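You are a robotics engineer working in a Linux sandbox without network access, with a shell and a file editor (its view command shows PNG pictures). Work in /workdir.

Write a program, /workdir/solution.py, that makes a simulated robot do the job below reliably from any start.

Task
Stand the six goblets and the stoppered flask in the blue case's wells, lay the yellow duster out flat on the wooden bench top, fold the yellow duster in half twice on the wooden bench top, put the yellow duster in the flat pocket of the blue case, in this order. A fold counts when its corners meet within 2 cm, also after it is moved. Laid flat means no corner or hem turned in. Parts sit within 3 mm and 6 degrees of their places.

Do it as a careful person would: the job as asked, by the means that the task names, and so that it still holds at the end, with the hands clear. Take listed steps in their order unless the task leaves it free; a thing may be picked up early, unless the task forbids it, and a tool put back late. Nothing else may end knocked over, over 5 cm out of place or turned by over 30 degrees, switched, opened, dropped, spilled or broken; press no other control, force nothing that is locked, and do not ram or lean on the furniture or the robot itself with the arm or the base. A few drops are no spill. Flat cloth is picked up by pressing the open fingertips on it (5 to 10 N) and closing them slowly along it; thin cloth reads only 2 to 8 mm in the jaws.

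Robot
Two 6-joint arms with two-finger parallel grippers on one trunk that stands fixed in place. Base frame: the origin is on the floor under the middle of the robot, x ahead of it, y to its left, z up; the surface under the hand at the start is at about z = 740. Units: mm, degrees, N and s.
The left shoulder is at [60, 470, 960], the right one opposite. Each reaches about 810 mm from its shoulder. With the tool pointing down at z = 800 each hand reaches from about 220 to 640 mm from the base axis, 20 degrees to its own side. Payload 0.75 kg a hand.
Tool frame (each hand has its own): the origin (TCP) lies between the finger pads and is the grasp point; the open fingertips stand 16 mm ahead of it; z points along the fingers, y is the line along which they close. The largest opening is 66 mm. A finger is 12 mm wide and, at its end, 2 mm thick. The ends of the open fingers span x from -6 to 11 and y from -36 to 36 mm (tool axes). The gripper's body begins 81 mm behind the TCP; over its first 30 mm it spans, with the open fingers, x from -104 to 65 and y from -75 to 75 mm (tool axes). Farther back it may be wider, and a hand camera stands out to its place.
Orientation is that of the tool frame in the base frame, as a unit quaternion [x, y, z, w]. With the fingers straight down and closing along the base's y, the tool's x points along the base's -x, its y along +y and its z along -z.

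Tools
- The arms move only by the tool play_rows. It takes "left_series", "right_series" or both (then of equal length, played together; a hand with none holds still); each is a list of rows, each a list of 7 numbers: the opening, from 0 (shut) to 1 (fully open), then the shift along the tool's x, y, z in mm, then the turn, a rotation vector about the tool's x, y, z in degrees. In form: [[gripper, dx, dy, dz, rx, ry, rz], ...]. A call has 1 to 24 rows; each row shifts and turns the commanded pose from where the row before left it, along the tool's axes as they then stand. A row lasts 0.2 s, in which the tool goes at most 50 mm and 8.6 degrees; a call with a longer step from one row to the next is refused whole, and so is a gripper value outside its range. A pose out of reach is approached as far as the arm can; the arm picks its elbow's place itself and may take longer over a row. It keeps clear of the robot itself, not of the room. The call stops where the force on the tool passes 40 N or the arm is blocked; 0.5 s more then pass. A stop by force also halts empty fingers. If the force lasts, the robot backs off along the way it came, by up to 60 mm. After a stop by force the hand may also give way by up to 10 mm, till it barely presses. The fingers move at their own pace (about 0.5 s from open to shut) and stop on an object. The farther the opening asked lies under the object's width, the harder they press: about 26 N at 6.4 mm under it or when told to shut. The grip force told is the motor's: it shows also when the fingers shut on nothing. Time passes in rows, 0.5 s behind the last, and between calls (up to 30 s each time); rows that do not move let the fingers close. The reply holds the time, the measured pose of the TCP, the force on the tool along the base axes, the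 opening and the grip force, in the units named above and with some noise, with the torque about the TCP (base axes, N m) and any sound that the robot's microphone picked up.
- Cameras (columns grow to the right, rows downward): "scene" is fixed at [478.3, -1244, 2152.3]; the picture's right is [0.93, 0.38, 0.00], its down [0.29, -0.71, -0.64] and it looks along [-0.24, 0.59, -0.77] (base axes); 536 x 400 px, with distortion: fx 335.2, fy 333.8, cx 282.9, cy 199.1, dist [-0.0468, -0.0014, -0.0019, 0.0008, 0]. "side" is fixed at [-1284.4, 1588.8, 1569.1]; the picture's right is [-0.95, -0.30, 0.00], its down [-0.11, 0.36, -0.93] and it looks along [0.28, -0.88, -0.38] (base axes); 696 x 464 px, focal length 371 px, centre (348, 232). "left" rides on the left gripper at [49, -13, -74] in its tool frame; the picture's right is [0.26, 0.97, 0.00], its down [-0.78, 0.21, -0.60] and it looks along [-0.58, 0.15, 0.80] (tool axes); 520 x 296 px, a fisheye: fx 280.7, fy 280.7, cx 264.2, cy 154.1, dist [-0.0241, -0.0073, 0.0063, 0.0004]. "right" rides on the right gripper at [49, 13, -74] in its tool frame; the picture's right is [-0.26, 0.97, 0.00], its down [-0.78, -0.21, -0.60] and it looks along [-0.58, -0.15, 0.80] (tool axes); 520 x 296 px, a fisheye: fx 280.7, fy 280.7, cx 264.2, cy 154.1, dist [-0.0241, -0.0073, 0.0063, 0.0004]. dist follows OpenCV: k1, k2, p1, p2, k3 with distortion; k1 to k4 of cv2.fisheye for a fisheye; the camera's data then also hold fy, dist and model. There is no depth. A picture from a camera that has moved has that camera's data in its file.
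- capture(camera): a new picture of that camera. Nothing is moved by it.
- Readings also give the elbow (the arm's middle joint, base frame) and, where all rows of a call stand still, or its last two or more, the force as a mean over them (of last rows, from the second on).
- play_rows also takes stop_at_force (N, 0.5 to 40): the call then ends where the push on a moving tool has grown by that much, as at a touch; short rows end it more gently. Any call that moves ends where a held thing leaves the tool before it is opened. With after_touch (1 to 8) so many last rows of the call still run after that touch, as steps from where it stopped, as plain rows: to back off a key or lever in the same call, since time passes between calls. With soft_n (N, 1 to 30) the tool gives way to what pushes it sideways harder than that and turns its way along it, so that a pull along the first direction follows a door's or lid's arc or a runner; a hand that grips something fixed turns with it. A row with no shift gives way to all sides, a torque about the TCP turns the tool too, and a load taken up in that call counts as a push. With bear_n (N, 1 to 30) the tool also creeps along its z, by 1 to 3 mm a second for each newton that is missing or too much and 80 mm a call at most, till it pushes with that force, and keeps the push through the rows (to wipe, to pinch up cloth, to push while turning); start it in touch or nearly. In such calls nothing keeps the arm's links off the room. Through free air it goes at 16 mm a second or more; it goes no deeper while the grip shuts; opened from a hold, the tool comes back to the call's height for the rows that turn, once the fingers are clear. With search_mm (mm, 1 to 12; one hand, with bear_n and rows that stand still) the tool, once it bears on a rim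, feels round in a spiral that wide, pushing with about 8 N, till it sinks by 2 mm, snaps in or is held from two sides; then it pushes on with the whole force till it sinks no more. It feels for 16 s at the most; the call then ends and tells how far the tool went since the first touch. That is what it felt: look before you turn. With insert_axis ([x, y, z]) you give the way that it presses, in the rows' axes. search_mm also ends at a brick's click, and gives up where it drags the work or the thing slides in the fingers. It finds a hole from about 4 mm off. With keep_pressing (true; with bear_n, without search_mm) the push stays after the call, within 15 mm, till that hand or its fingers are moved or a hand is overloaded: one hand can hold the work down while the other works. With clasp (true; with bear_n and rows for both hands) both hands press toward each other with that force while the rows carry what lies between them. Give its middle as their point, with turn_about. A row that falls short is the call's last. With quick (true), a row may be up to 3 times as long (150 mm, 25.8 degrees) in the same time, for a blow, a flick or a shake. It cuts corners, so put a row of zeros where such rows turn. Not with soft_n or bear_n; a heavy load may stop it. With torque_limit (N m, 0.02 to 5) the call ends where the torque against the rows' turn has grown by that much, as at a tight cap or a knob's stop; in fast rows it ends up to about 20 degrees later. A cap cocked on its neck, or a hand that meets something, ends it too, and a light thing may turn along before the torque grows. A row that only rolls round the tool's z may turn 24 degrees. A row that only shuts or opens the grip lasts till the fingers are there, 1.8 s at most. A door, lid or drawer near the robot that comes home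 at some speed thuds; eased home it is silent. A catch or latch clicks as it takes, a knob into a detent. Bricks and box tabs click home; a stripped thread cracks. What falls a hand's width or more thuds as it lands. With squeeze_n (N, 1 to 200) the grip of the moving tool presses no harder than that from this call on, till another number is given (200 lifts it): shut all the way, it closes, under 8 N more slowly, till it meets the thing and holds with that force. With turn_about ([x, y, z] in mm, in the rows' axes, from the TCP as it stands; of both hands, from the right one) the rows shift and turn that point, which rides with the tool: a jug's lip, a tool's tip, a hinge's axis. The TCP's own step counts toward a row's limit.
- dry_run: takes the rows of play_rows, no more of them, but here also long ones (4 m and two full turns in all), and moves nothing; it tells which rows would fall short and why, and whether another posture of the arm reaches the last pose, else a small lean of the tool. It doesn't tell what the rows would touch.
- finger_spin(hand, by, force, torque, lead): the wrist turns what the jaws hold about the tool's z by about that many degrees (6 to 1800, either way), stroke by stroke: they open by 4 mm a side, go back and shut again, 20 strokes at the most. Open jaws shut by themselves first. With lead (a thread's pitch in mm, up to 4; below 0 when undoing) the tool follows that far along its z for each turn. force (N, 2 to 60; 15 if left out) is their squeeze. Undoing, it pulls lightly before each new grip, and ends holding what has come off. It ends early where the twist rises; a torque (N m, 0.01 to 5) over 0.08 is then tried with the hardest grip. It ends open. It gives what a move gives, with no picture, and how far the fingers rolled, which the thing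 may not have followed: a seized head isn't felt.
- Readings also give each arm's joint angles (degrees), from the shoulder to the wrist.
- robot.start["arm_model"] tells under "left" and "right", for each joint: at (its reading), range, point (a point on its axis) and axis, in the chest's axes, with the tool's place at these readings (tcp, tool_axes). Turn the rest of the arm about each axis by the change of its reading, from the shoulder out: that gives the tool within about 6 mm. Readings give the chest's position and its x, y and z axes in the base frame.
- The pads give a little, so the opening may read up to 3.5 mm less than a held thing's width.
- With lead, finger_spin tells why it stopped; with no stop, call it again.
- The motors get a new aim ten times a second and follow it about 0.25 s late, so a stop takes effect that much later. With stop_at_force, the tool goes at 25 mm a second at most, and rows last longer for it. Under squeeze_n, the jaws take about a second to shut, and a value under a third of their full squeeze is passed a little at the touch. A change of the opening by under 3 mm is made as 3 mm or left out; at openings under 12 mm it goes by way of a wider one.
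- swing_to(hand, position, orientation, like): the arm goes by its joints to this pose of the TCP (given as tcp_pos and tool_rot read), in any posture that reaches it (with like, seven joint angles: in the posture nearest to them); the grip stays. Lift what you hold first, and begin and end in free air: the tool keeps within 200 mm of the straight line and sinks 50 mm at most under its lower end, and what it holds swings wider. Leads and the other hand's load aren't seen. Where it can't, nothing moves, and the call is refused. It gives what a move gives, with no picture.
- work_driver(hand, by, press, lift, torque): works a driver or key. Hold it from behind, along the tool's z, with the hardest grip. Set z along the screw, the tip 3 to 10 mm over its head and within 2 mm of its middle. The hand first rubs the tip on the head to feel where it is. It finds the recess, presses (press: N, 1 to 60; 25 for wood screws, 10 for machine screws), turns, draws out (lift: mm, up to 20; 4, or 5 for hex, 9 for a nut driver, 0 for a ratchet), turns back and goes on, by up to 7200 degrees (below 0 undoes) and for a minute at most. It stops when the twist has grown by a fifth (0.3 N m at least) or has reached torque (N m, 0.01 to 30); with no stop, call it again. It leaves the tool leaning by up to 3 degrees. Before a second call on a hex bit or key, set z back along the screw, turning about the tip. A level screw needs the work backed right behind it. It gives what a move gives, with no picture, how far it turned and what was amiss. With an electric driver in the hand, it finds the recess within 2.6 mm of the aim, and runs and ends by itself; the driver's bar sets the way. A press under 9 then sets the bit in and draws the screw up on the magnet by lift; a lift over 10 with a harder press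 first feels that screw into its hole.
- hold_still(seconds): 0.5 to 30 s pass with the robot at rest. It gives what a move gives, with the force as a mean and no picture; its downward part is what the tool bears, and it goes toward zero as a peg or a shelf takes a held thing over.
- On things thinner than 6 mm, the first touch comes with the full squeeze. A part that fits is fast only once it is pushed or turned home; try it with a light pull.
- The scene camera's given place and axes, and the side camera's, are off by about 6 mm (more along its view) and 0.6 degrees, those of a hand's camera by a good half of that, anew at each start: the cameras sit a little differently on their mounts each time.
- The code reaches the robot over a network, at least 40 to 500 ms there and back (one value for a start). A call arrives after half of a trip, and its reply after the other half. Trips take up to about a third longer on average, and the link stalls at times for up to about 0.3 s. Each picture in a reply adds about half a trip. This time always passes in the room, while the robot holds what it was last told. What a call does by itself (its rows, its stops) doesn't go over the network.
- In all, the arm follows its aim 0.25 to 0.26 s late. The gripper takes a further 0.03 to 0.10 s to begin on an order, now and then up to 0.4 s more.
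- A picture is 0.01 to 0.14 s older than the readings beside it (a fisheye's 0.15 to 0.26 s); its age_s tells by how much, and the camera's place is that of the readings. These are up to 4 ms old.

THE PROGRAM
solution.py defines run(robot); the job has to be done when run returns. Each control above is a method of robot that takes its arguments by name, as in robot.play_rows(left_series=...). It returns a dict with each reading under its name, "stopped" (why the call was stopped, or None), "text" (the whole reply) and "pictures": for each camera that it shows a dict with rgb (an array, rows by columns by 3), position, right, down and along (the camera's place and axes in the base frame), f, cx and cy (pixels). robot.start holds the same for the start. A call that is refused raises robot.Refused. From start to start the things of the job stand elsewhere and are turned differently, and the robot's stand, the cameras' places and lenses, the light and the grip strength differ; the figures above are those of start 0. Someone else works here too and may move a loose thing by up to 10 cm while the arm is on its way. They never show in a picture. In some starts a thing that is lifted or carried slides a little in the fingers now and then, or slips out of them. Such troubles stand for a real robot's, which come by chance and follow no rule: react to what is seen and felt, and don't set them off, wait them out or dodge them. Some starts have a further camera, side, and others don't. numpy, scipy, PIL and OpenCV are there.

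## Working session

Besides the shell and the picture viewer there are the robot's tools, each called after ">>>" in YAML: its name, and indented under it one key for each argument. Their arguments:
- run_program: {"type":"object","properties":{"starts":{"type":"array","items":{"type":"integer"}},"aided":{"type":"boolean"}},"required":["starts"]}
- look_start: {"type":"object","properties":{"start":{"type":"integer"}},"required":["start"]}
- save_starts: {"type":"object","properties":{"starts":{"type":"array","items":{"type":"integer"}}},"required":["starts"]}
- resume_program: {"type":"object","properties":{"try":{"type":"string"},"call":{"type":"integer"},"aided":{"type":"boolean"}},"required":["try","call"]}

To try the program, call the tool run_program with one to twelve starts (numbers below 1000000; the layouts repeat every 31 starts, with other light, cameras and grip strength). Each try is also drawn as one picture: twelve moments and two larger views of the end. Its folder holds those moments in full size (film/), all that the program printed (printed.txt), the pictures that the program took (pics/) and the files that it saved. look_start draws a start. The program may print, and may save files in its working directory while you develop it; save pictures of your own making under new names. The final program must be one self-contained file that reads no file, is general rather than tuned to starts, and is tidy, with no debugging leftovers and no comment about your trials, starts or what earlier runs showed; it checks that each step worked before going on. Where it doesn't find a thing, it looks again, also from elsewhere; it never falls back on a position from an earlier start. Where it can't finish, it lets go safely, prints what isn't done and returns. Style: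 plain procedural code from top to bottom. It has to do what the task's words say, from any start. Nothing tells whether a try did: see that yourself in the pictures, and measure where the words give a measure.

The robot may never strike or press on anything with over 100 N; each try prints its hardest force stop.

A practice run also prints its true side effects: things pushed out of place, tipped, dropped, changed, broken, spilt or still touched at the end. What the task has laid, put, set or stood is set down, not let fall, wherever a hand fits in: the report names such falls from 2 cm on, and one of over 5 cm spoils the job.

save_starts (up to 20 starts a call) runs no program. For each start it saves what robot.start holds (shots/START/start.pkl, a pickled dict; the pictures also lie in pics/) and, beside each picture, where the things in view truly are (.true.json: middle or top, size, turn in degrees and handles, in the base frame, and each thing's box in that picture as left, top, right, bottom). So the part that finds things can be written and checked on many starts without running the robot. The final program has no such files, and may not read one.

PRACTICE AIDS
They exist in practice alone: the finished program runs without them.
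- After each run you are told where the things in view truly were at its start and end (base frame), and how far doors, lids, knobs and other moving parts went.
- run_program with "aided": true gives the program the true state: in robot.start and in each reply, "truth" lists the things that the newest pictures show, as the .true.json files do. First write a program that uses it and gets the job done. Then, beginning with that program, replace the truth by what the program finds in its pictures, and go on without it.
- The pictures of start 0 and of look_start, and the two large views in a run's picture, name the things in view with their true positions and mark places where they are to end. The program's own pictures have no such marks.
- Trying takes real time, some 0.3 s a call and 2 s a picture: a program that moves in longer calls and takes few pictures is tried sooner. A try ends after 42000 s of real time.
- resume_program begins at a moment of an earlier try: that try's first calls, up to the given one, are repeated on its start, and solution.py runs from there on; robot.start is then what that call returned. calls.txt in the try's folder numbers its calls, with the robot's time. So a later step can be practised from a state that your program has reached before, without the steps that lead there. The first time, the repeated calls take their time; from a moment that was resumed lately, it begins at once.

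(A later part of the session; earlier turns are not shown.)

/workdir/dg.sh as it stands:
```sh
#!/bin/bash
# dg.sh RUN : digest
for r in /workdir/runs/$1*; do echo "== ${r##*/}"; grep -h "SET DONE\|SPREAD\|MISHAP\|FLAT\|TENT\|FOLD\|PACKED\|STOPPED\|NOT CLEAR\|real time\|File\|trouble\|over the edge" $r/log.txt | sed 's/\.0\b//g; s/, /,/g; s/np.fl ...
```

```bash
cd /workdir; ls runs | grep 092; ./dg.sh 092_start31 | cut -c1-200 | tail -40; nproc; free -g
```

```text
092_start31
092_start35
092_start38
092_start41
092_start44
092_start45
092_start47
092_start48
092_start49
092_start50
092_start51
092_start53
== 092_start31
[227 429s] SET DONE
[230 435s] SPREAD
[517 1179s] FLAT open 0.95 top 753 sides [262,269,271,267,385,371]
[541 1228s] TENT excess {'left': (11.2),'right': (1)} along 2.8
[554 1263s] FOLD1 sides [141,287,142,282] dents [1,11,6,3] open 0.50 APART [9,12]
[601 1392s] FOLD2 sides [151,145,143,139] dents [3,9,4,1] open 0.27 APART [9,10,11,15,18,24]
[602 1394s] MISHAP the corners do not meet after the second fold
[613 1413s] SPREAD
[932 2138s] tion.py",line 3242,in main | File "solution.py",line 3039,in run | File "solution.py",line 2052,in see_to_duster | File "solution.py",line
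[932 2138s] real time 7909
2
               total        used        free      shared  buff/cache   available
Mem:               3           0           3           0           0           3
Swap:              0           0           0
```

```bash
cd /workdir && for r in runs/092_*; do echo $r $(ls $r | tr '\n' ' ' | cut -c1-200); done; cat runs/092_start35/printed.txt 2>/dev/null | tail -5; cut -c1-170 runs/092_start31/log.txt | sed -n '/SET DONE/,$p' | grep -v "^\S* \S* *hem\|MARK" | head -230
```

```text
runs/092_start31 calls.txt film film.png log.pkl log.txt mark_atend2.pkl mark_corner.pkl mark_flat.pkl mark_fold1.pkl mark_fold1up.pkl mark_fold2.pkl mark_set0.pkl mark_set1.pkl mark_set2.pkl mark_set3.pkl mark_set4.p
runs/092_start35 mark_corner.pkl mark_set0.pkl mark_set1.pkl mark_set2.pkl mark_set3.pkl mark_set4.pkl mark_set5.pkl mark_set6.pkl mark_set7.pkl mark_set8.pkl mark_set9.pkl pics printed.txt solution.py
runs/092_start38 mark_corner.pkl mark_set0.pkl mark_set1.pkl mark_set2.pkl mark_set3.pkl mark_set4.pkl mark_set5.pkl mark_set6.pkl mark_set7.pkl mark_set8.pkl pics printed.txt solution.py
runs/092_start41 mark_corner.pkl mark_set0.pkl mark_set1.pkl mark_set2.pkl mark_set3.pkl mark_set4.pkl mark_set5.pkl mark_set6.pkl mark_set7.pkl mark_set8.pkl mark_set9.pkl pics printed.txt solution.py
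runs/092_start44 mark_corner.pkl mark_set0.pkl mark_set1.pkl mark_set2.pkl mark_set3.pkl mark_set4.pkl mark_set5.pkl mark_set6.pkl mark_set7.pkl mark_set8.pkl pics printed.txt solution.py
runs/092_start45 mark_set0.pkl mark_set1.pkl mark_set10.pkl mark_set2.pkl mark_set3.pkl mark_set4.pkl mark_set5.pkl mark_set6.pkl mark_set7.pkl mark_set8.pkl mark_set9.pkl pics printed.txt solution.py
runs/092_start47 mark_corner.pkl mark_set0.pkl mark_set1.pkl mark_set2.pkl mark_set3.pkl mark_set4.pkl mark_set5.pkl mark_set6.pkl mark_set7.pkl mark_set8.pkl mark_set9.pkl pics printed.txt solution.py
runs/092_start48 mark_corner.pkl mark_set0.pkl mark_set1.pkl mark_set2.pkl mark_set3.pkl mark_set4.pkl mark_set5.pkl mark_set6.pkl mark_set7.pkl mark_set8.pkl pics printed.txt solution.py
runs/092_start49 mark_set0.pkl mark_set1.pkl mark_set10.pkl mark_set2.pkl mark_set3.pkl mark_set4.pkl mark_set5.pkl mark_set6.pkl mark_set7.pkl mark_set8.pkl mark_set9.pkl pics printed.txt solution.py
runs/092_start50 mark_corner.pkl mark_set0.pkl mark_set1.pkl mark_set10.pkl mark_set2.pkl mark_set3.pkl mark_set4.pkl mark_set5.pkl mark_set6.pkl mark_set7.pkl mark_set8.pkl mark_set9.pkl pics printed.txt solution.py
runs/092_start51 mark_set0.pkl mark_set1.pkl mark_set2.pkl mark_set3.pkl mark_set4.pkl mark_set5.pkl mark_set6.pkl mark_set7.pkl mark_set8.pkl pics printed.txt solution.py
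runs/092_start53 mark_corner.pkl mark_set0.pkl mark_set1.pkl mark_set2.pkl mark_set3.pkl mark_set4.pkl mark_set5.pkl mark_set6.pkl mark_set7.pkl mark_set8.pkl pics printed.txt solution.py
[227 429s] SET DONE
[230 435s] map view 74 n 5 area 19444.0 open 0.25
[230 435s] flat? 19444 sides [159. 136. 229. 134.] dents [44.6 31.3 16.4 20.8] hollow 33.9 doubt 0
[230 435s] SPREAD
[234 444s] pinch left [535. 307. 744.] yaw 26 tilt 0 down [-0.4  0.6  1.8 -0.1  0.   0.2] [-9.5  3.1  9.3]
[237 454s]  width 1.9
[250 478s] lowest right [ 361.  126. 1126.] views 4 hang 241 angle 86 ('c0', 'err', array([-2.,  5.,  3.]), 'others', array([ -3.,  26.,  97., 149.]))
[250 478s] clamp right [ 368.  121. 1153.  103.  150.   87.] cost -19.9 of -28.4 opening 66.0
[255 492s] clamped 1.6 span 223 corners in tool [[14.0, 0.0, -11.0], [-19.0, 56.0, -15.0]]
[296 596s] lowest left [ 341.  -33. 1065.] views 3 hang 335 angle 55 ('c2', 'err', array([ 7., -3.,  3.]), 'others', array([ -3.,  94., 127., 335.]))
[296 596s] cone [49. 49. 49. 50. 50. 50.]
[296 596s] clamp left [ 397.    5. 1152. -124.  160.   -8.] cost -26.3 of -26.7 opening 36
[301 614s] clamped 1.6 span 250 corners in tool [[35.0, 33.0, 31.0], [13.0, 41.0, 59.0]]
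[303 625s] stretch [ 7.4 31.5 -3.1] span 264 [(1.6, array([ 7.3, -5.7,  5.8])), (1.6, array([-2. , -3.2, -0.6]))]
[304 629s] stretch [ 1.  13.7 -0.9] span 277 [(1.6, array([10.6, -7.7,  7.8])), (1.6, array([-1.9, -2.7, -0.6]))]
[309 640s] draped open 0.26 top 815.0 corners [[400.0, 15.0, 808.0], [435.0, 241.0, 741.0], [451.0, 381.0, 741.0], [425.0, 259.0, 741.0]] sides [238, 141, 125, 254, 376, 
[314 651s] glance view 95 n 1 area 21757.0 open 0.3
[314 651s] apex [424. 357.] -93 slack 17.2
[314 651s]  open 0.3 top 824.0 corners [[427.0, -14.0, 817.0], [426.0, 210.0, 741.0], [450.0, 351.0, 741.0], [417.0, 228.0, 741.0]] sides [237, 143, 128, 254, 374, 20] {}
[314 651s] third [452. 291.] [452. 291. 744. -93.   0.  -0.] 27
[342 710s] lowest left [ 327.  -24. 1111.] views 3 hang 334 angle 77 ('c2', 'err', array([ 1., -2.,  5.]), 'others', array([ -5.,  87., 119., 327.]))
[342 710s] cone [25. 26. 29. 29. 29. 29.]
[342 710s] clamp left [ 385.    2. 1188. -110.  160.    8.] cost -31.0 of -31.0 opening 52
[347 728s] clamped 1.6 span 249 corners in tool [[33.0, 4.0, 27.0], [22.0, 18.0, 56.0]]
[349 740s] stretch [ 7.7 32.5 -3.2] span 269 [(1.6, array([ 7.1, -5.2,  6.1])), (1.6, array([1.1, 1.4, 4.3]))]
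[350 744s] stretch [ 1.9 13.3 -0.6] span 282 [(1.6, array([10.7, -7.7,  8.1])), (1.6, array([0.4, 0.4, 2.8]))]
[355 755s] draped open 0.24 top 815.0 corners [[399.0, 16.0, 808.0], [433.0, 240.0, 741.0], [463.0, 381.0, 745.0], [425.0, 259.0, 741.0]] sides [236, 144, 128, 254, 376, 
[360 765s] glance view 106 n 1 area 22934.0 open 0.29
[360 765s] apex [423. 356.] -93 slack 23.5
[360 765s]  open 0.29 top 825.0 corners [[429.0, -15.0, 818.0], [424.0, 208.0, 741.0], [463.0, 350.0, 741.0], [416.0, 225.0, 741.0]] sides [236, 148, 134, 252, 375, 19] {
[360 765s] third [451. 291.] [451. 291. 744. -93.   0.  -0.] 21
[377 800s] lowest left [ 346.  -11. 1088.] views 3 hang 333 angle 71 ('c2', 'err', array([ 2., -2.,  4.]), 'others', array([ -4.,  97., 128., 322.]))
[377 800s] clamp left [ 348.   -6. 1116. -119.  140.  -34.] cost -31.5 of -38.0 opening 66.0
[382 817s] clamped 1.6 span 301 corners in tool [[31.0, 5.0, -12.0], [-41.0, 13.0, 69.0]]
[399 857s] lowest right [ 374.   63. 1113.] views 4 hang 321 angle 110 ('c0', 'err', array([ 0., -2.,  6.]), 'others', array([ -6.,  94., 132., 303.]))
[399 857s] clamp right [ 377.   63. 1140.   99.  150.  -17.] cost -53.0 of -53.0 opening 66.0
[404 877s] clamped 1.6 span 289 corners in tool [[26.0, 0.0, -17.0], [-8.0, 0.0, 78.0]]
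[433 940s] lowest left [ 323.  -35. 1127.] views 4 hang 316 angle 51 ('c2', 'err', array([-1., -0.,  5.]), 'others', array([ -5.,  82., 116., 307.]))
[433 940s] cone [45. 46. 47. 47. 47. 48.]
[433 940s] clamp left [ 368.    4. 1193. -127.  160.    2.] cost -18.7 of -18.7 opening 36
[453 994s] lowest left [ 364.  -31. 1115.] views 4 hang 329 angle 52 ('c2', 'err', array([-2.,  0.,  4.]), 'others', array([ -4.,  98., 130., 322.]))
[453 994s] cone [39. 39. 39. 40. 42. 42.]
[453 994s] clamp left [ 351.   10. 1188.  -83.  140.  -45.] cost -13.6 of -13.6 opening 36
[458 1010s] clamped 1.6 span 256 corners in tool [[6.0, 40.0, 67.0], [58.0, 61.0, -23.0]]
[460 1022s] stretch [ 7.5 32.1 -4.2] span 273 [(1.6, array([ 7.6, -5.3,  6.6])), (1.6, array([ -6.7, -10.8,  -5.8]))]
[461 1026s] stretch [ 2.6 17.   0.1] span 289 [(1.6, array([10.5, -7.1,  8.1])), (1.6, array([-5.3, -8. , -4.5]))]
[466 1037s] draped open 0.56 top 825.0 corners [[398.0, 11.0, 820.0], [387.0, 225.0, 741.0], [484.0, 365.0, 753.0], [267.0, 203.0, 741.0]] sides [228, 170, 271, 245, 370,
[471 1048s] glance view 132 n 1 area 49237.0 open 0.61
[471 1048s] apex [266. 161.] -48 slack 1.6
[471 1048s]  open 0.61 top 836.0 corners [[424.0, -18.0, 831.0], [390.0, 192.0, 741.0], [466.0, 341.0, 741.0], [272.0, 159.0, 741.0]] sides [231, 168, 267, 250, 373, 123]
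[471 1048s] third [333. 135.] [333. 135. 744. -48.   8.   0.] 30
[475 1058s] pinch left [333. 135. 744.] yaw -48 tilt 8 down [ 0.3 -0.1  2.1 -0.3 -0.1  0.1] [ 0.6 -0.9 10.2]
[478 1065s]  width 1.9
[480 1074s] stretch [ 1.7 25.2 -4.3] span 179 [(1.9, array([ 6.7, -6.8,  3.4])), (1.6, array([ -9.3, -13.6,  -7.1]))]
[481 1078s] stretch [-0.4  2.5  0.3] span 181 [(1.9, array([  9. , -11. ,   4.7])), (1.6, array([-7.6, -9.9, -5.6]))]
[484 1081s] hung open 0.13 top 1096.0 corners [[336.0, 22.0, 1091.0], [327.0, 33.0, 857.0], [330.0, 281.0, 833.0], [318.0, 272.0, 1065.0]] sides [234, 249, 232, 252, 366,
[496 1118s] map view 134 n 2 area 72882.0 open 0.91
[496 1118s] flat? 72882 sides [264. 281. 290. 254.] dents [ 6.8  6.9  8.4 12.1] hollow 12.4 doubt 0
[496 1118s] lack 24 at [ 141. -137.] way -28 ends 14
[500 1133s] drag [437. 154.] [84.  5.] 0 miss [-0.6 -3.2  1.5 -0.1 -0.4 -0.6] [-15.8   9.    6.9]
[505 1144s] map view 135 n 1 area 76710.0 open 0.96
[505 1144s] ironed open 0.96 top 754.0 corners [[289.0, 13.0, 743.0], [552.0, 21.0, 741.0], [554.0, 292.0, 741.0], [286.0, 278.0, 741.0]] sides [263, 271, 268, 265, 385, 
[505 1144s] flat? 76710 sides [277. 279. 280. 266.] dents [5.7 4.8 7.9 0.5] hollow 5.3 doubt 0
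[505 1144s] lack 15 at [-139.  139.] way 105 ends 78
[508 1156s] drag [408. 228.] [-21.  81.] 0 miss [ 9.4 -9.4  2.2 -1.2 -2.  -0.5] [ 8.2 -7.1  9.1]
[509 1158s]  then [ 7.7 -1.8  2.8 -1.9 -3.1  0. ] [ 6.3 -4.6  7. ]
[517 1179s] map view 137 n 2 area 76217.0 open 0.95
[517 1179s] ironed open 0.95 top 753.0 corners [[260.0, 93.0, 742.0], [522.0, 81.0, 741.0], [547.0, 349.0, 741.0], [276.0, 359.0, 741.0]] sides [262, 269, 271, 267, 385, 
[517 1179s] flat? 76217 sides [273. 279. 275. 275.] dents [5.8 5.4 6.2 2.6] hollow 4.0 doubt 0
[517 1179s] flat? 76217 sides [273. 279. 275. 275.] dents [5.8 5.4 6.2 2.6] hollow 4.0 doubt 0
[517 1179s] FLAT open 0.95 top 753.0 corners [[260.0, 93.0, 742.0], [522.0, 81.0, 741.0], [547.0, 349.0, 741.0], [276.0, 359.0, 741.0]] sides [262, 269, 271, 267, 385, 37
[518 1181s] frame [[260.0, 94.0], [532.0, 78.0], [561.0, 355.0], [287.0, 367.0]] goal [404. 171.] skew 8.4
[518 1181s]  open 0.95 top 753.0 corners [[260.0, 93.0, 742.0], [522.0, 81.0, 741.0], [547.0, 349.0, 741.0], [276.0, 359.0, 741.0]] sides [262, 269, 271, 267, 385, 371] {
[521 1188s] aim right shift -11.6 extra 3.0 size 274 270.9
[524 1193s] aim left shift -9.8 extra 0.0 size 274 274.4
[527 1200s] pinch right [385. 100. 744.] yaw 84 tilt 26 down [ 2.9  2.7  1.2  1.  -0.1  0.3] [ -9.7 -15.1   8.7]
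[530 1206s] pinch left [414. 349. 744.] yaw -96 tilt 0 down [ 0.5 -0.3  1.  -0.2 -0.  -0.2] [-0.3 -0.7 10.6]
[533 1212s]  width 1.9
[536 1225s]  width 1.9
[537 1225s] pinched open 0.87 top 768.0 corners [[267.0, 97.0, 741.0], [505.0, 78.0, 741.0], [535.0, 348.0, 741.0], [298.0, 366.0, 741.0]] sides [239, 272, 238, 271, 367,
[539 1228s] tent open 0.73 top 809.0 corners [[283.0, 100.0, 741.0], [485.0, 80.0, 741.0], [519.0, 347.0, 741.0], [324.0, 365.0, 741.0]] sides [203, 269, 196, 268, 342, 3
[541 1228s] TENT excess {'left': np.float64(11.2), 'right': np.float64(1.0)} along 2.8
[544 1240s] stretch [-0.3 12.7 -5.6] span 261 [(1.9, array([ 7.7, -4.9, -0.7])), (1.9, array([16.2, 21.1,  0.5]))]
[546 1243s] skew 2.8 drift 11
[547 1243s] hanging open 0.08 top 923.0 corners [[427.0, 39.0, 788.0], [431.0, 46.0, 787.0], [449.0, 316.0, 782.0], [436.0, 308.0, 783.0]] sides [8, 271, 15, 269, 278, 26
[554 1263s] map view 142 n 1 area 40447.0 open 0.5
[554 1263s] FOLD1 area 40447 sides [141, 287, 142, 282] dents [1, 11, 6, 3] open 0.50 corners [[407, 29, 741], [416, 37, 741], [416, 310, 741], [413, 302, 741]] APART [9,
[559 1282s] bench end 607 0.2842747 [ 377.  522. 1320.] board says 612.2094965040592
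[562 1294s] felt [391.9 612.8 719.4] seen 607.0 [ 5.3  7.  -3.5]
[563 1296s] to end [  0. 319.] 0 size 278
[567 1309s] drag [357. 253.] [  0. 170.] 0 miss [ 7.2 -6.   2.1 -0.7 -1.5 -0. ] [ 7.6 -5.2  8.7]
[568 1311s]  then [ 6.7 -1.8  2.7 -0.9 -2.8 -0.1] [ 7.  -4.5  8. ]
[574 1322s] map view 145 n 3 area 39945.0 open 0.5
[574 1322s] to end [  0. 149.] 2 size 278
[577 1333s] drag [362. 423.] [  2. 149.] 2 miss [ 3.9 -2.5  0.8 -0.  -0.3 -0.3] [-6.8 -4.4  7.4]
[582 1344s] map view 146 n 1 area 40540.0 open 0.5
[582 1344s] to end [ 0. 16.] 2 size 278
[585 1353s] drag [365. 556.] [ 2. 16.] 2 miss [ 2.3 -1.6  0.9  0.1 -0.1 -0.2] [-7.2 -3.9  4.9]
[589 1359s] map view 147 n 1 area 39992.0 open 0.5
[589 1359s] to end [0. 1.] 1 size 278
[589 1359s] at end area 40447 sides [143, 278, 141, 278] dents [42, 41, 316, 320] open 0.50 corners [[422, 354, 741], [430, 363, 741], [433, 635, 736], [430, 627, 738]] A
[593 1373s] clamp tip [389.1 612.  746. ] 1.9 [-8.4 -8.6 15. ] [387. 614. 741. -91.  56. -90.]
[594 1373s] clamped open 0.5 top 758.0 corners [[421.0, 355.0, 741.0], [429.0, 363.0, 741.0], [438.0, 633.0, 753.0], [434.0, 626.0, 748.0]] sides [11, 270, 9, 271, 279, 2
[601 1392s] map view 148 n 1 area 20982.0 open 0.27
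[601 1392s] FOLD2 area 20982 sides [151, 145, 143, 139] dents [3, 9, 4, 1] open 0.27 corners [[421, 351, 741], [428, 357, 741], [438, 358, 741], [437, 369, 743]] APART [9
[602 1394s] MISHAP the corners do not meet after the second fold
[603 1394s] mishap open 0.27 top 755.0 corners [[421.0, 351.0, 741.0], [428.0, 357.0, 741.0], [438.0, 358.0, 741.0], [437.0, 369.0, 743.0]] sides [9, 10, 11, 24, 18, 15] 
[613 1413s] map view 151 n 3 area 21138.0 open 0.27
[613 1413s] flat? 21138 sides [154. 146. 141. 139.] dents [3.7 9.8 4.9 1.4] hollow 7.1 doubt 0
[613 1413s] SPREAD
[617 1425s] pinch left [354. 409. 744.] yaw -51 tilt 0 down [ 0.6 -0.2  2.2 -0.2 -0.3  0. ] [ 0.3 -0.8 12.1]
[618 1429s] stopped: stopped in row 8 (left hand): the held thing left the tool; the commanded pose is now the measured one
[621 1434s]  width 0.0
[629 1455s] map view 154 n 3 area 20357.0 open 0.26
[633 1468s] pinch left [372. 414. 744.] yaw -66 tilt 0 down [ 0.9  0.8  2.  -0.1 -0.4 -0.1] [ 0.8 -0.4 11.8]
[634 1471s] stopped: stopped in row 7 (left hand): the held thing left the tool; the commanded pose is now the measured one
[637 1478s]  width 2.2
[651 1508s] lowest right [ 370.   94. 1142.] views 5 hang 225 angle 88 ('c0', 'err', array([-62.,  48., -12.]), 'others', array([ 12.,  19., 223., 233.]))
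[651 1508s] clamp right [ 378.   98. 1168.  111.  150.   56.] cost -60.1 of -60.1 opening 66.0
[656 1529s] clamped 2.2 span 208 corners in tool [[-58.0, 26.0, -23.0], [-39.0, 63.0, -34.0]]
[708 1642s] lowest left [ 384.  -45. 1182.] views 3 hang 258 angle 98 ('c3', 'err', array([ 8., -5., -0.]), 'others', array([  0.,   6., 225., 261.]))
[708 1642s] clamp left [ 386.  -36. 1208.  -97.  150.    1.] cost -68.4 of -68.4 opening 66.0
[713 1657s] clamped 1.9 span 229 corners in tool [[16.0, 2.0, -6.0], [23.0, 0.0, -8.0]]
[763 1762s] lowest right [ 425.   23. 1203.] views 5 hang 236 angle 94 ('c1', 'err', array([ 42., -69., -12.]), 'others', array([ 12.,  13., 222., 226.]))
[763 1762s] clamp right [ 418.   34. 1228.  105.  150.   32.] cost -65.6 of -65.6 opening 66.0
[768 1778s] clamped 8.7 span 223 corners in tool [[72.0, -20.0, 42.0], [83.0, -4.0, 41.0]]
[820 1886s] lowest left [ 420.  -27. 1182.] views 5 hang 260 angle 92 ('c2', 'err', array([-2., -1.,  4.]), 'others', array([ -4.,  -2., 144., 153.]))
[820 1886s] clamp left [ 414.  -30. 1209. -115.  150.  -20.] cost -56.8 of -56.8 opening 66.0
[825 1902s] clamped 1.9 span 227 corners in tool [[19.0, 3.0, -18.0], [18.0, 2.0, -22.0]]
[875 2007s] lowest right [ 336.   32. 1196.] views 5 hang 242 angle 109 ('c1', 'err', array([-75., -58., -31.]), 'others', array([ 31.,  44., 232., 238.]))
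[875 2007s] clamp right [ 343.   40. 1222.  101.  150.  -13.] cost -50.1 of -50.1 opening 66.0
[880 2027s] clamped 2.2 span 219 corners in tool [[52.0, -64.0, 31.0], [81.0, -45.0, 66.0]]
[932 2138s] lowest left [ 418.  -13. 1190.] views 4 hang 250 angle 101 ('c2', 'err', array([ 1., -3.,  2.]), 'others', array([ -2.,  -0., 141., 144.]))
[932 2138s] tion.py", line 3242, in main | File "solution.py", line 3039, in run | File "solution.py", line 2052, in see_to_duster | File "solution.py", line 1591, in spr
[932 2138s] real time 7909
```

```bash
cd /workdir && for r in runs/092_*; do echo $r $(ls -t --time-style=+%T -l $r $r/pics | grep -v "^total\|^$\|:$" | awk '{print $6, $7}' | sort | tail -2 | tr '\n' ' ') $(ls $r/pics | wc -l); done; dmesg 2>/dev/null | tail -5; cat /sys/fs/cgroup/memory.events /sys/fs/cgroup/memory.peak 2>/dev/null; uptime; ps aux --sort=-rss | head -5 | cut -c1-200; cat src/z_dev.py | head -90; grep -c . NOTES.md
```

```text
runs/092_start31 12:41:41 printed.txt 12:42:37 film 594
runs/092_start35 10:48:15 mark_corner.pkl 10:52:13 pics 194
runs/092_start38 10:48:51 mark_corner.pkl 10:50:13 pics 184
runs/092_start41 10:48:41 mark_corner.pkl 10:57:37 pics 200
runs/092_start44 10:48:02 mark_corner.pkl 10:52:17 pics 186
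runs/092_start45 10:45:35 mark_set10.pkl 10:48:10 pics 184
runs/092_start47 10:49:52 mark_corner.pkl 10:52:11 pics 184
runs/092_start48 10:45:23 mark_corner.pkl 10:54:46 pics 216
runs/092_start49 10:49:43 mark_set10.pkl 10:50:08 pics 202
runs/092_start50 10:48:22 mark_corner.pkl 10:49:33 pics 208
runs/092_start51 10:43:23 mark_set8.pkl 10:50:15 pics 168
runs/092_start53 10:49:00 pics 10:50:11 mark_corner.pkl 174
 12:44:39 up  4:51,  0 users,  load average: 0.10, 0.11, 0.22
USER       PID %CPU %MEM    VSZ   RSS TTY      STAT START   TIME COMMAND
root         1  0.5  0.3  65460 13272 ?        S<Ll 07:52   1:29 /process_api --firecracker-init --addr 0.0.0.0:2024 --max-ws-buffer-size 32768 --block-local-connections --log-vsock-port 5002 --contro
agent    16026  0.0  0.1   7112  4232 ?        R    12:44   0:00 ps aux --sort=-rss
agent    16028  0.0  0.0   7696  3396 ?        S    12:44   0:00 cut -c1-200


# ---------------------------------------------------------------- development harness
import pickle, time, traceback
DEV = dict(views=[], calls=[], lines=[], n=0)
RESUME = None
np.set_printoptions(linewidth=200, suppress=True, precision=1)


class Spy:
    def __init__(self, robot):
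        self._r, self.start, self.Refused = robot, robot.start, robot.Refused
        DEV["truth"] = robot.start.get("truth"); DEV["clock"] = robot.start.get("clock")

    def __getattr__(self, name):
        def call(**k):
            r = getattr(self._r, name)(**k)
            DEV["n"] += 1
            if "left_torque" in r: self._last = {a: np.array(b) for a, b in r.items() if "torque" in a}
            DEV["truth"] = r.get("truth")
            for t in dev_truth("blue presentation case"): WORLD.setdefault("true_case", np.r_[t["centre"][:2], 0])
            DEV["clock"] = r.get("clock", DEV.get("clock"))
            DEV["calls"].append((DEV["n"], name, {a: b for a, b in k.items() if "series" not in a}, r["text"], r.get("truth")))
            return r
        return call


def dev_print(*a):
    DEV["lines"].append("[%d %.0fs] " % (DEV["n"], DEV.get("clock") or 0) + " ".join(str(x) for x in a))
    if (DEV.get("clock") or 0) > DEV.get("until", 1e9):
        DEV.pop("until"); raise SystemError("dev clock")


def dev_view(view):
    view["id"] = len(DEV["views"]); view["call"] = DEV["n"]; view["truth"] = DEV.get("truth")
    view["tools"] = {h: tool(h) for h in ARM}; view["mount"] = mount(view["hand"]); view["case"] = WORLD.get("case")
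    DEV["views"].append(view)


def dev_truth(name):
    return [t for t in DEV.get("truth") or [] if t["name"] == name]


def dev_map():
    """truth frame -> program frame"""
    return WORLD["board"] @ pose(-WORLD["true_case"])


def dev_cloth():
    t = dev_truth("yellow duster")
    if not t:
        dev_scene(); t = dev_truth("yellow duster")
    if not t:
        return None
    return carry(dev_map(), t[0]["own_corners"])


def dev_report(tag):
    t = dev_truth("yellow duster")
    if t:
        c = dev_cloth()
        dev_print(tag, "open", t[0]["lies_open"], "top", t[0]["top_z"], "corners", c.round().tolist(),
                  "sides", [round(length(c[i] - c[(i + 1) % 4])) for i in range(4)] + [round(length(c[i] - c[i + 2])) for i in range(2)], {k: v for k, v in t[0].items() if k not in ("name", "centre", "corners", "top_z", "own_corners", "lies_open", "box")})


def dev_now(tag=None):
    dev_scene()
    if tag: dev_report(tag)
    return dev_cloth()


def dev_mark(name):
    take_readings(WORLD["robot"].play_rows(left_series=still_rows("left", 1)))
    dev_print("MARK", name, "call", DEV["n"])
    pickle.dump((DEV["n"], ARM, {k: v for k, v in WORLD.items() if k not in ("robot", "views")}), open("mark_%s.pkl" % name, "wb"))


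def dev_resume(robot):
    if not RESUME:
        return False
    import base64
    marks = [pickle.loads(base64.b64decode(m)) for m in RESUME]
    def off(m):
        if "left_tcp_pos" not in robot.start: return 0
        return sum(length(chain(h, m[1][h]["q"])[0][:3, 3] - robot.start[h + "_tcp_pos"]) for h in ARM)
    DEV["n"], arm, world = min(marks, key=off)
    for h in ARM: ARM[h].update(arm[h])
    WORLD.update(world); WORLD["robot"] = robot; WORLD.setdefault("board", WORLD["case"]); WORLD.setdefault("misses", []); WORLD.setdefault("seated", []); WORLD.setdefault("in vain", [])
    if "left_tcp_pos" in robot.start:
        take_readings(robot.start)
117
```

```bash
cd /workdir && grep -l MISHAP runs/*/log.txt | while read f; do echo "$f: $(grep -E 'MISHAP|\] FLAT|\] PACKED|\] FOLD[12]' $f | sed -E 's/open.*|area.*//' | cut -c1-70 | tr '\n' '|')"; done | cut -c1-400
```

```text
runs/059_start10/log.txt: [59 112s] MISHAP the hanging duster's lowest corner was missed|[127 280s] MISHAP a pinch missed|[180 404s] MISHAP a pinch missed|
runs/059_start13/log.txt: [65 126s] MISHAP a pinch missed|[108 220s] MISHAP no corner trails behind the draped duster|[161 337s] MISHAP a pinch missed|
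runs/059_start3/log.txt: [114 277s] FLAT |[152 376s] FOLD1 |[186 469s] MISHAP the clamp at the bench's end missed|[248 622s] MISHAP the hanging duster's lowest corner was missed|
runs/059_start4/log.txt: [67 125s] MISHAP the hanging duster's lowest corner was missed|[110 234s] MISHAP a pinch missed|[150 327s] MISHAP out of reach|
runs/060_start13/log.txt: [126 231s] MISHAP the hands could not be brought level|[315 607s] MISHAP no two neighbouring corners were found|[502 977s] MISHAP no two neighbouring corners were found|
runs/060_start3/log.txt: [207 467s] MISHAP no two neighbouring corners were found|[431 984s] MISHAP no two neighbouring corners were found|[667 1523s] MISHAP no two neighbouring corners were found|
runs/067_start3/log.txt: [274 553s] FLAT |[315 660s] FOLD1 |[316 662s] MISHAP the first fold is not in the middle|
runs/075_start22/log.txt: [355 730s] FLAT |[386 797s] FOLD1 |[387 799s] MISHAP the corners do not meet after the first fold|[516 1086s] MISHAP the hanging duster's lowest corner was missed|[763 1625s] MISHAP no two neighbouring corners were found|
runs/076_start22/log.txt: [389 799s] MISHAP its halves came out unequal|
runs/077_start22/log.txt: [396 812s] MISHAP its halves came out unequal|[458 939s] FOLD1 |
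runs/078_start20/log.txt: [570 1081s] MISHAP its halves came out unequal|[625 1174s] FOLD1 |[626 1175s] MISHAP the corners do not meet after the first fold|
runs/079_start10/log.txt: [318 614s] MISHAP the hanging duster's lowest corner was missed|
runs/079_start2/log.txt: [881 1772s] FLAT |[923 1857s] MISHAP its halves came out unequal|[968 1954s] FLAT |[1010 2041s] MISHAP its halves came out unequal|[1043 2103s] FLAT |[1088 2189s] FOLD1 |[1089 2191s] MISHAP the corners do not meet after the first fold|
runs/079_start24/log.txt: [439 898s] MISHAP no two neighbouring corners were found|
runs/079_start9/log.txt: [228 433s] MISHAP a pinch missed|[243 472s] MISHAP a pinch missed|[260 504s] MISHAP a pinch missed|
runs/080_start0/log.txt: [124 247s] FLAT |[157 305s] MISHAP its halves came out unequal|[199 381s] FLAT |[236 445s] FOLD1 |[237 446s] MISHAP the corners do not meet after the first fold|[346 675s] FLAT |[394 764s] FOLD1 |[439 860s] FOLD2 |[478 962s] PACKED |
runs/080_start13/log.txt: [238 481s] FLAT |[271 540s] MISHAP its halves came out unequal|[287 570s] FLAT |[315 614s] MISHAP its halves came out unequal|[331 647s] FLAT |[379 739s] FOLD1 |[436 856s] FOLD2 |[471 946s] PACKED |
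runs/080_start14/log.txt: [311 753s] FLAT |[348 831s] FOLD1 |[396 944s] FOLD2 |[397 946s] MISHAP the corners do not meet after the second fold|[683 1613s] MISHAP no two neighbouring corners were found|[917 2179s] FLAT |[954 2251s] FOLD1 |[989 2342s] FOLD2 |[1025 2444s] PACKED |
runs/080_start2/log.txt: [300 584s] MISHAP the way to the duster is not free|[678 1313s] MISHAP no two neighbouring corners were found|[987 1932s] MISHAP no two neighbouring corners were found|
runs/080_start22/log.txt: [211 467s] FLAT |[253 550s] MISHAP its halves came out unequal|[269 584s] FLAT |[303 649s] MISHAP its halves came out unequal|[339 732s] FLAT |[381 815s] MISHAP its halves came out unequal|[398 850s] FLAT |[436 925s] FOLD1 |[490 1041s] FOLD2 |[525 1140s] PACKED |
runs/080_start24/log.txt: [312 696s] FLAT |[372 820s] MISHAP its halves came out unequal|[398 881s] FLAT |[490 1076s] MISHAP the flat duster could not be slid within both hands|[518 1137s] FLAT |[567 1244s] MISHAP the way to the duster is not free|[601 1322s] FLAT |[651 1433s] MISHAP its halves came out unequal|[674 1487s] FLAT |[730 1608s] FOLD1 |[731 1610s] MISHAP the corners do not meet after t
runs/080_start3/log.txt: [293 686s] MISHAP no two neighbouring corners were found|[891 2140s] MISHAP no two neighbouring corners were found|
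runs/080_start4/log.txt: [245 514s] FLAT |[278 573s] MISHAP its halves came out unequal|[297 611s] FLAT |[344 702s] FOLD1 |[401 827s] FOLD2 |[437 920s] PACKED |
runs/080_start7/log.txt: [174 362s] FLAT |[214 433s] MISHAP its halves came out unequal|[225 452s] FLAT |[275 545s] MISHAP its halves came out unequal|[291 573s] FLAT |[333 657s] MISHAP its halves came out unequal|[349 685s] FLAT |[391 767s] MISHAP its halves came out unequal|[407 795s] FLAT |[453 880s] FOLD1 |[504 1000s] FOLD2 |[505 1001s] MISHAP the corners do not meet after the second fold|[631
runs/080_start9/log.txt: [277 572s] FLAT |[278 573s] MISHAP the right hand cannot reach the bench beside the cas|[373 796s] FLAT |[374 798s] MISHAP the right hand cannot reach the bench beside the cas|[398 852s] FLAT |[399 854s] MISHAP the right hand cannot reach the bench beside the cas|[406 867s] FLAT |[407 869s] MISHAP the right hand cannot reach the bench beside the cas|[414 881s] FLAT |[415 8
runs/082_start2/log.txt: [300 549s] FLAT |[343 626s] MISHAP its halves came out unequal|[366 669s] FLAT |[413 760s] FOLD1 |[414 761s] MISHAP the corners do not meet after the first fold|[513 972s] FLAT |[556 1049s] MISHAP its halves came out unequal|[575 1083s] FLAT |[624 1179s] FOLD1 |[682 1309s] FOLD2 |[720 1407s] PACKED |
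runs/082_start21/log.txt: [568 1079s] FLAT |[610 1162s] MISHAP its halves came out unequal|[663 1269s] FLAT |[709 1361s] FOLD1 |[767 1479s] FOLD2 |[799 1550s] PACKED |
runs/082_start29/log.txt: [490 887s] MISHAP no two neighbouring corners were found|[760 1419s] MISHAP no two neighbouring corners were found|[1020 1953s] MISHAP no two neighbouring corners were found|
runs/082_start6/log.txt: [313 659s] MISHAP the hanging duster's lowest corner was missed|[584 1264s] MISHAP no two neighbouring corners were found|[865 1886s] MISHAP no two neighbouring corners were found|
runs/092_start31/log.txt: [517 1179s] FLAT |[554 1263s] FOLD1 |[601 1392s] FOLD2 |[602 1394s] MISHAP the corners do not meet after the second fold|
```

```bash
cd /workdir && sed -n 90,185p src/z_dev.py | cut -c1-220; grep -n "def snap" -A28 src/b_see.py; free -m; for r in runs/092_start{35,41,48}; do ls -l --time-style=+%T $r/pics | tail -6 | awk '{print $6,$7}' | tr '\n' ' '; echo; cat $r/printed.txt; done
```

```text
        take_readings(robot.start)
        for h in ARM:
            if np.abs(ARM[h]["q"] - arm[h]["q"]).max() > 0.5: ARM[h].update(anchored=False, command=chain(h, ARM[h]["q"])[0], grip=0.0 if ARM[h]["width"] < 10 else FULL); anchor(h)
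    if "lens" not in ARM["left"]: v = snap("left"); ARM["left"]["lens"] = {k: v[k] for k in ("f", "fy", "cx", "cy", "dist")}; DEV["views"].clear()
    return True


def dev_scene():
    WORLD["robot"].capture(camera="scene")


def dev_save():
    for v in DEV["views"]:
        for k in [k for k, x in v.items() if k != "rgb" and isinstance(x, np.ndarray) and x.size > 20000]:
            del v[k]
    pickle.dump(dict(views=DEV["views"], calls=DEV["calls"], arm=ARM, world={k: v for k, v in WORLD.items() if k != "robot"},
                     extra=DEV.get("extra"), shown=DEV.get("shown")), open("log.pkl", "wb"))
    open("log.txt", "w").write("\n".join(DEV["lines"]) + "\n")


JOB = run


def run(robot):
    t = time.time()
    try:
        main(Spy(robot))
    except Exception:
        dev_print(" | ".join(l.strip() for l in traceback.format_exc().splitlines() if "File" in l or ":" in l[:25])[-330:]); print(traceback.format_exc()[-80:])
    dev_print("real time", round(time.time() - t))
    dev_save()


def dev_draw(shape, flat, views, truth=None, centre=None):
    c = np.rint(centre if centre is not None else (shape["middle"] if shape else np.array([450, 250])))
    G = level_grid(c[0] - 200, c[0] + 200, c[1] - 200, c[1] + 200, BENCH + 1, 1.0)[::-1, ::-1]
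    im = np.zeros((400, 400, 3), np.float32); done = np.zeros((400, 400), bool)
    for v in views:
        v.setdefault("image", v["rgb"].astype(np.float32))
        px = project(v, G); ok = sample((~ARM[v["hand"]]["fingers"]).astype(np.float32), px) > 0.99
        im[ok & ~done] = sample(v["image"], px)[ok & ~done]; done |= ok
    im = im.astype(np.uint8).copy()
    P = lambda p: (int(round(c[1] + 199 - p[1])), int(round(c[0] + 199 - p[0])))
    if shape:
        for p, d in zip(shape["outline"][::3], shape["doubtful"][::3]): cv2.circle(im, P(p), 0, (255, 0, 0) if d else (0, 0, 255), -1)
    if truth is not None:
        for i, p in enumerate(truth):
            cv2.circle(im, P(p), 4, (0, 160, 0) if p[2] < 745 else (255, 0, 0), 1); cv2.putText(im, str(i), (P(p)[0] + 4, P(p)[1] - 4), 0, 0.4, (0, 110, 0), 1)
    return im


def dev_shape(shape, flat, tag="map", centre=None):
    views = [v for v in DEV["views"][DEV.get("mapped", 0):] if not v.get("board") and v["width"] > 60 and v["T"][2, 3] > 950][-5:] if tag == "map" else DEV["views"][-1:]
    DEV["mapped"] = len(DEV["views"])
    t = dev_truth("yellow duster")
    v = DEV["views"][-1]; v["tag"] = tag; v["group"] = [w["id"] for w in views]
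    DEV.setdefault("shown", {})[v["id"]] = dev_draw(shape, flat, views, dev_cloth() if t and "true_case" in WORLD else None, centre)
    dev_print(tag, "view", v["id"], "n", len(views), "area", shape and shape["area"], "open", t and t[0]["lies_open"])


def dev_press(T, aim):
    arm = ARM["right"]
    dev_print("press", gap(tool("right"), T).round(1), "F", arm["force"], arm["width"])


def dev_folded(tag, shape, frame=None):
    if shape is None: return dev_print(tag, "no shape")
    frame = frame_of(shape) if frame is None else frame
    c = dev_cloth(); t = dev_truth("yellow duster")[0] if c is not None else None
    text = ""
    if c is not None:
        d = {(i, j): length(c[i] - c[j]) for i in range(4) for j in range(i)}
        text = "open %.2f corners %s" % (t["lies_open"], c.round().astype(int).tolist())
        text += " APART %s" % sorted(round(v) for v in d.values() if v < 100)
    dev_print(tag, "area", round(shape["area"]), "sides", sides_of(frame).round().astype(int).tolist(), "dents", dents_of(shape, frame).round().astype(int).tolist(), text)


def dev_hems(hand, inward, reaches):
    c = dev_cloth() if dev_truth("yellow duster") else None
    text = ""
    if c is not None:
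        f = toward(heading(inward) + 90 * SIDE[hand])[:2]; d = c[:, :2] - tip_of(hand)[:2]
        own = np.argsort(d @ inward)[:2]; text = "true %s along %s" % (np.sort(d[own] @ f).round(1), (d[own] @ inward)[np.argsort(d[own] @ f)].round())
    dev_print("hems", hand, "view", len(DEV["views"]) - 1, np.round(reaches, 1), text, "tilt", round(stance(tool(hand))[4]))


def dev_budget():
    DEV["mishaps"] = DEV.get("mishaps", 0) + 1
    if DEV["mishaps"] > DEV.get("budget", 99): raise SystemError("dev budget")


def yaw_of(hand):
    return heading(tool(hand)[:2, 1]) - 90
73:def snap(hand):
74-    """A picture from the hand's camera, placed by the arm model."""
75-    view = dict(WORLD["robot"].capture(camera=hand)["pictures"][hand])
76-    arm = ARM[hand]
77-    q = joints_for(hand, told_camera(view) @ inverse(arm["mount"]), arm["q"])
78-    if q is None or np.abs(q - arm["q"]).max() > 3:
79-        q = arm["q"]
80-    view.update(hand=hand, q=q, width=arm["width"], image=view["rgb"].astype(np.float32),
81-                T=camera_model(hand, q)[0], fixed=False)
82-    dev_view(view)  #DEV
83-    return view
84-
85-
86-# ---------------------------------------------------------------- the case as a landmark
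87-
88-# The case's frame: origin under its middle, x from the pocket to the wells. The board's is the same until the case shifts.
89-GOBLET_WELLS = [(118, 72), (60, 72), (60, 24), (118, -72), (60, -24), (60, -72)]
90-FLASK_WELL = (118, 0)
91-WELLS = np.array([(*well, 15.2) for well in GOBLET_WELLS] + [(*FLASK_WELL, 23.3)])
92-SHADES = dict(rim=(85, 100, 160), wall=(25, 25, 50), red=(195, 65, 85), shade=(110, 35, 50),
93-              felt=(65, 130, 95), trim=(190, 150, 100), wood=(160, 122, 88))
94-
95-
96-def case_edges(eye, board):
97-    """The edges of the case, and of the board if asked: points, tangents, normals, colours on both sides."""
98-    parts = []
99-
100-    def add(points, tangents, normals, inner, outer):
101-        parts.append([np.broadcast_to(np.asarray(v, float), points.shape)
               total        used        free      shared  buff/cache   available
Mem:            3984         342        3663          13         205        3642
Swap:              0           0           0
00:00:00 323_left.json 00:00:00 323_left.png 00:00:00 324_scene.json 00:00:00 324_scene.png 00:00:00 329_scene.json 00:00:00 329_scene.png 
00:00:00 330_left.json 00:00:00 330_left.png 00:00:00 331_scene.json 00:00:00 331_scene.png 00:00:00 336_scene.json 00:00:00 336_scene.png 
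00:00:00 341_left.json 00:00:00 341_left.png 00:00:00 343_left.json 00:00:00 343_left.png 00:00:00 345_left.json 00:00:00 345_left.png 
```

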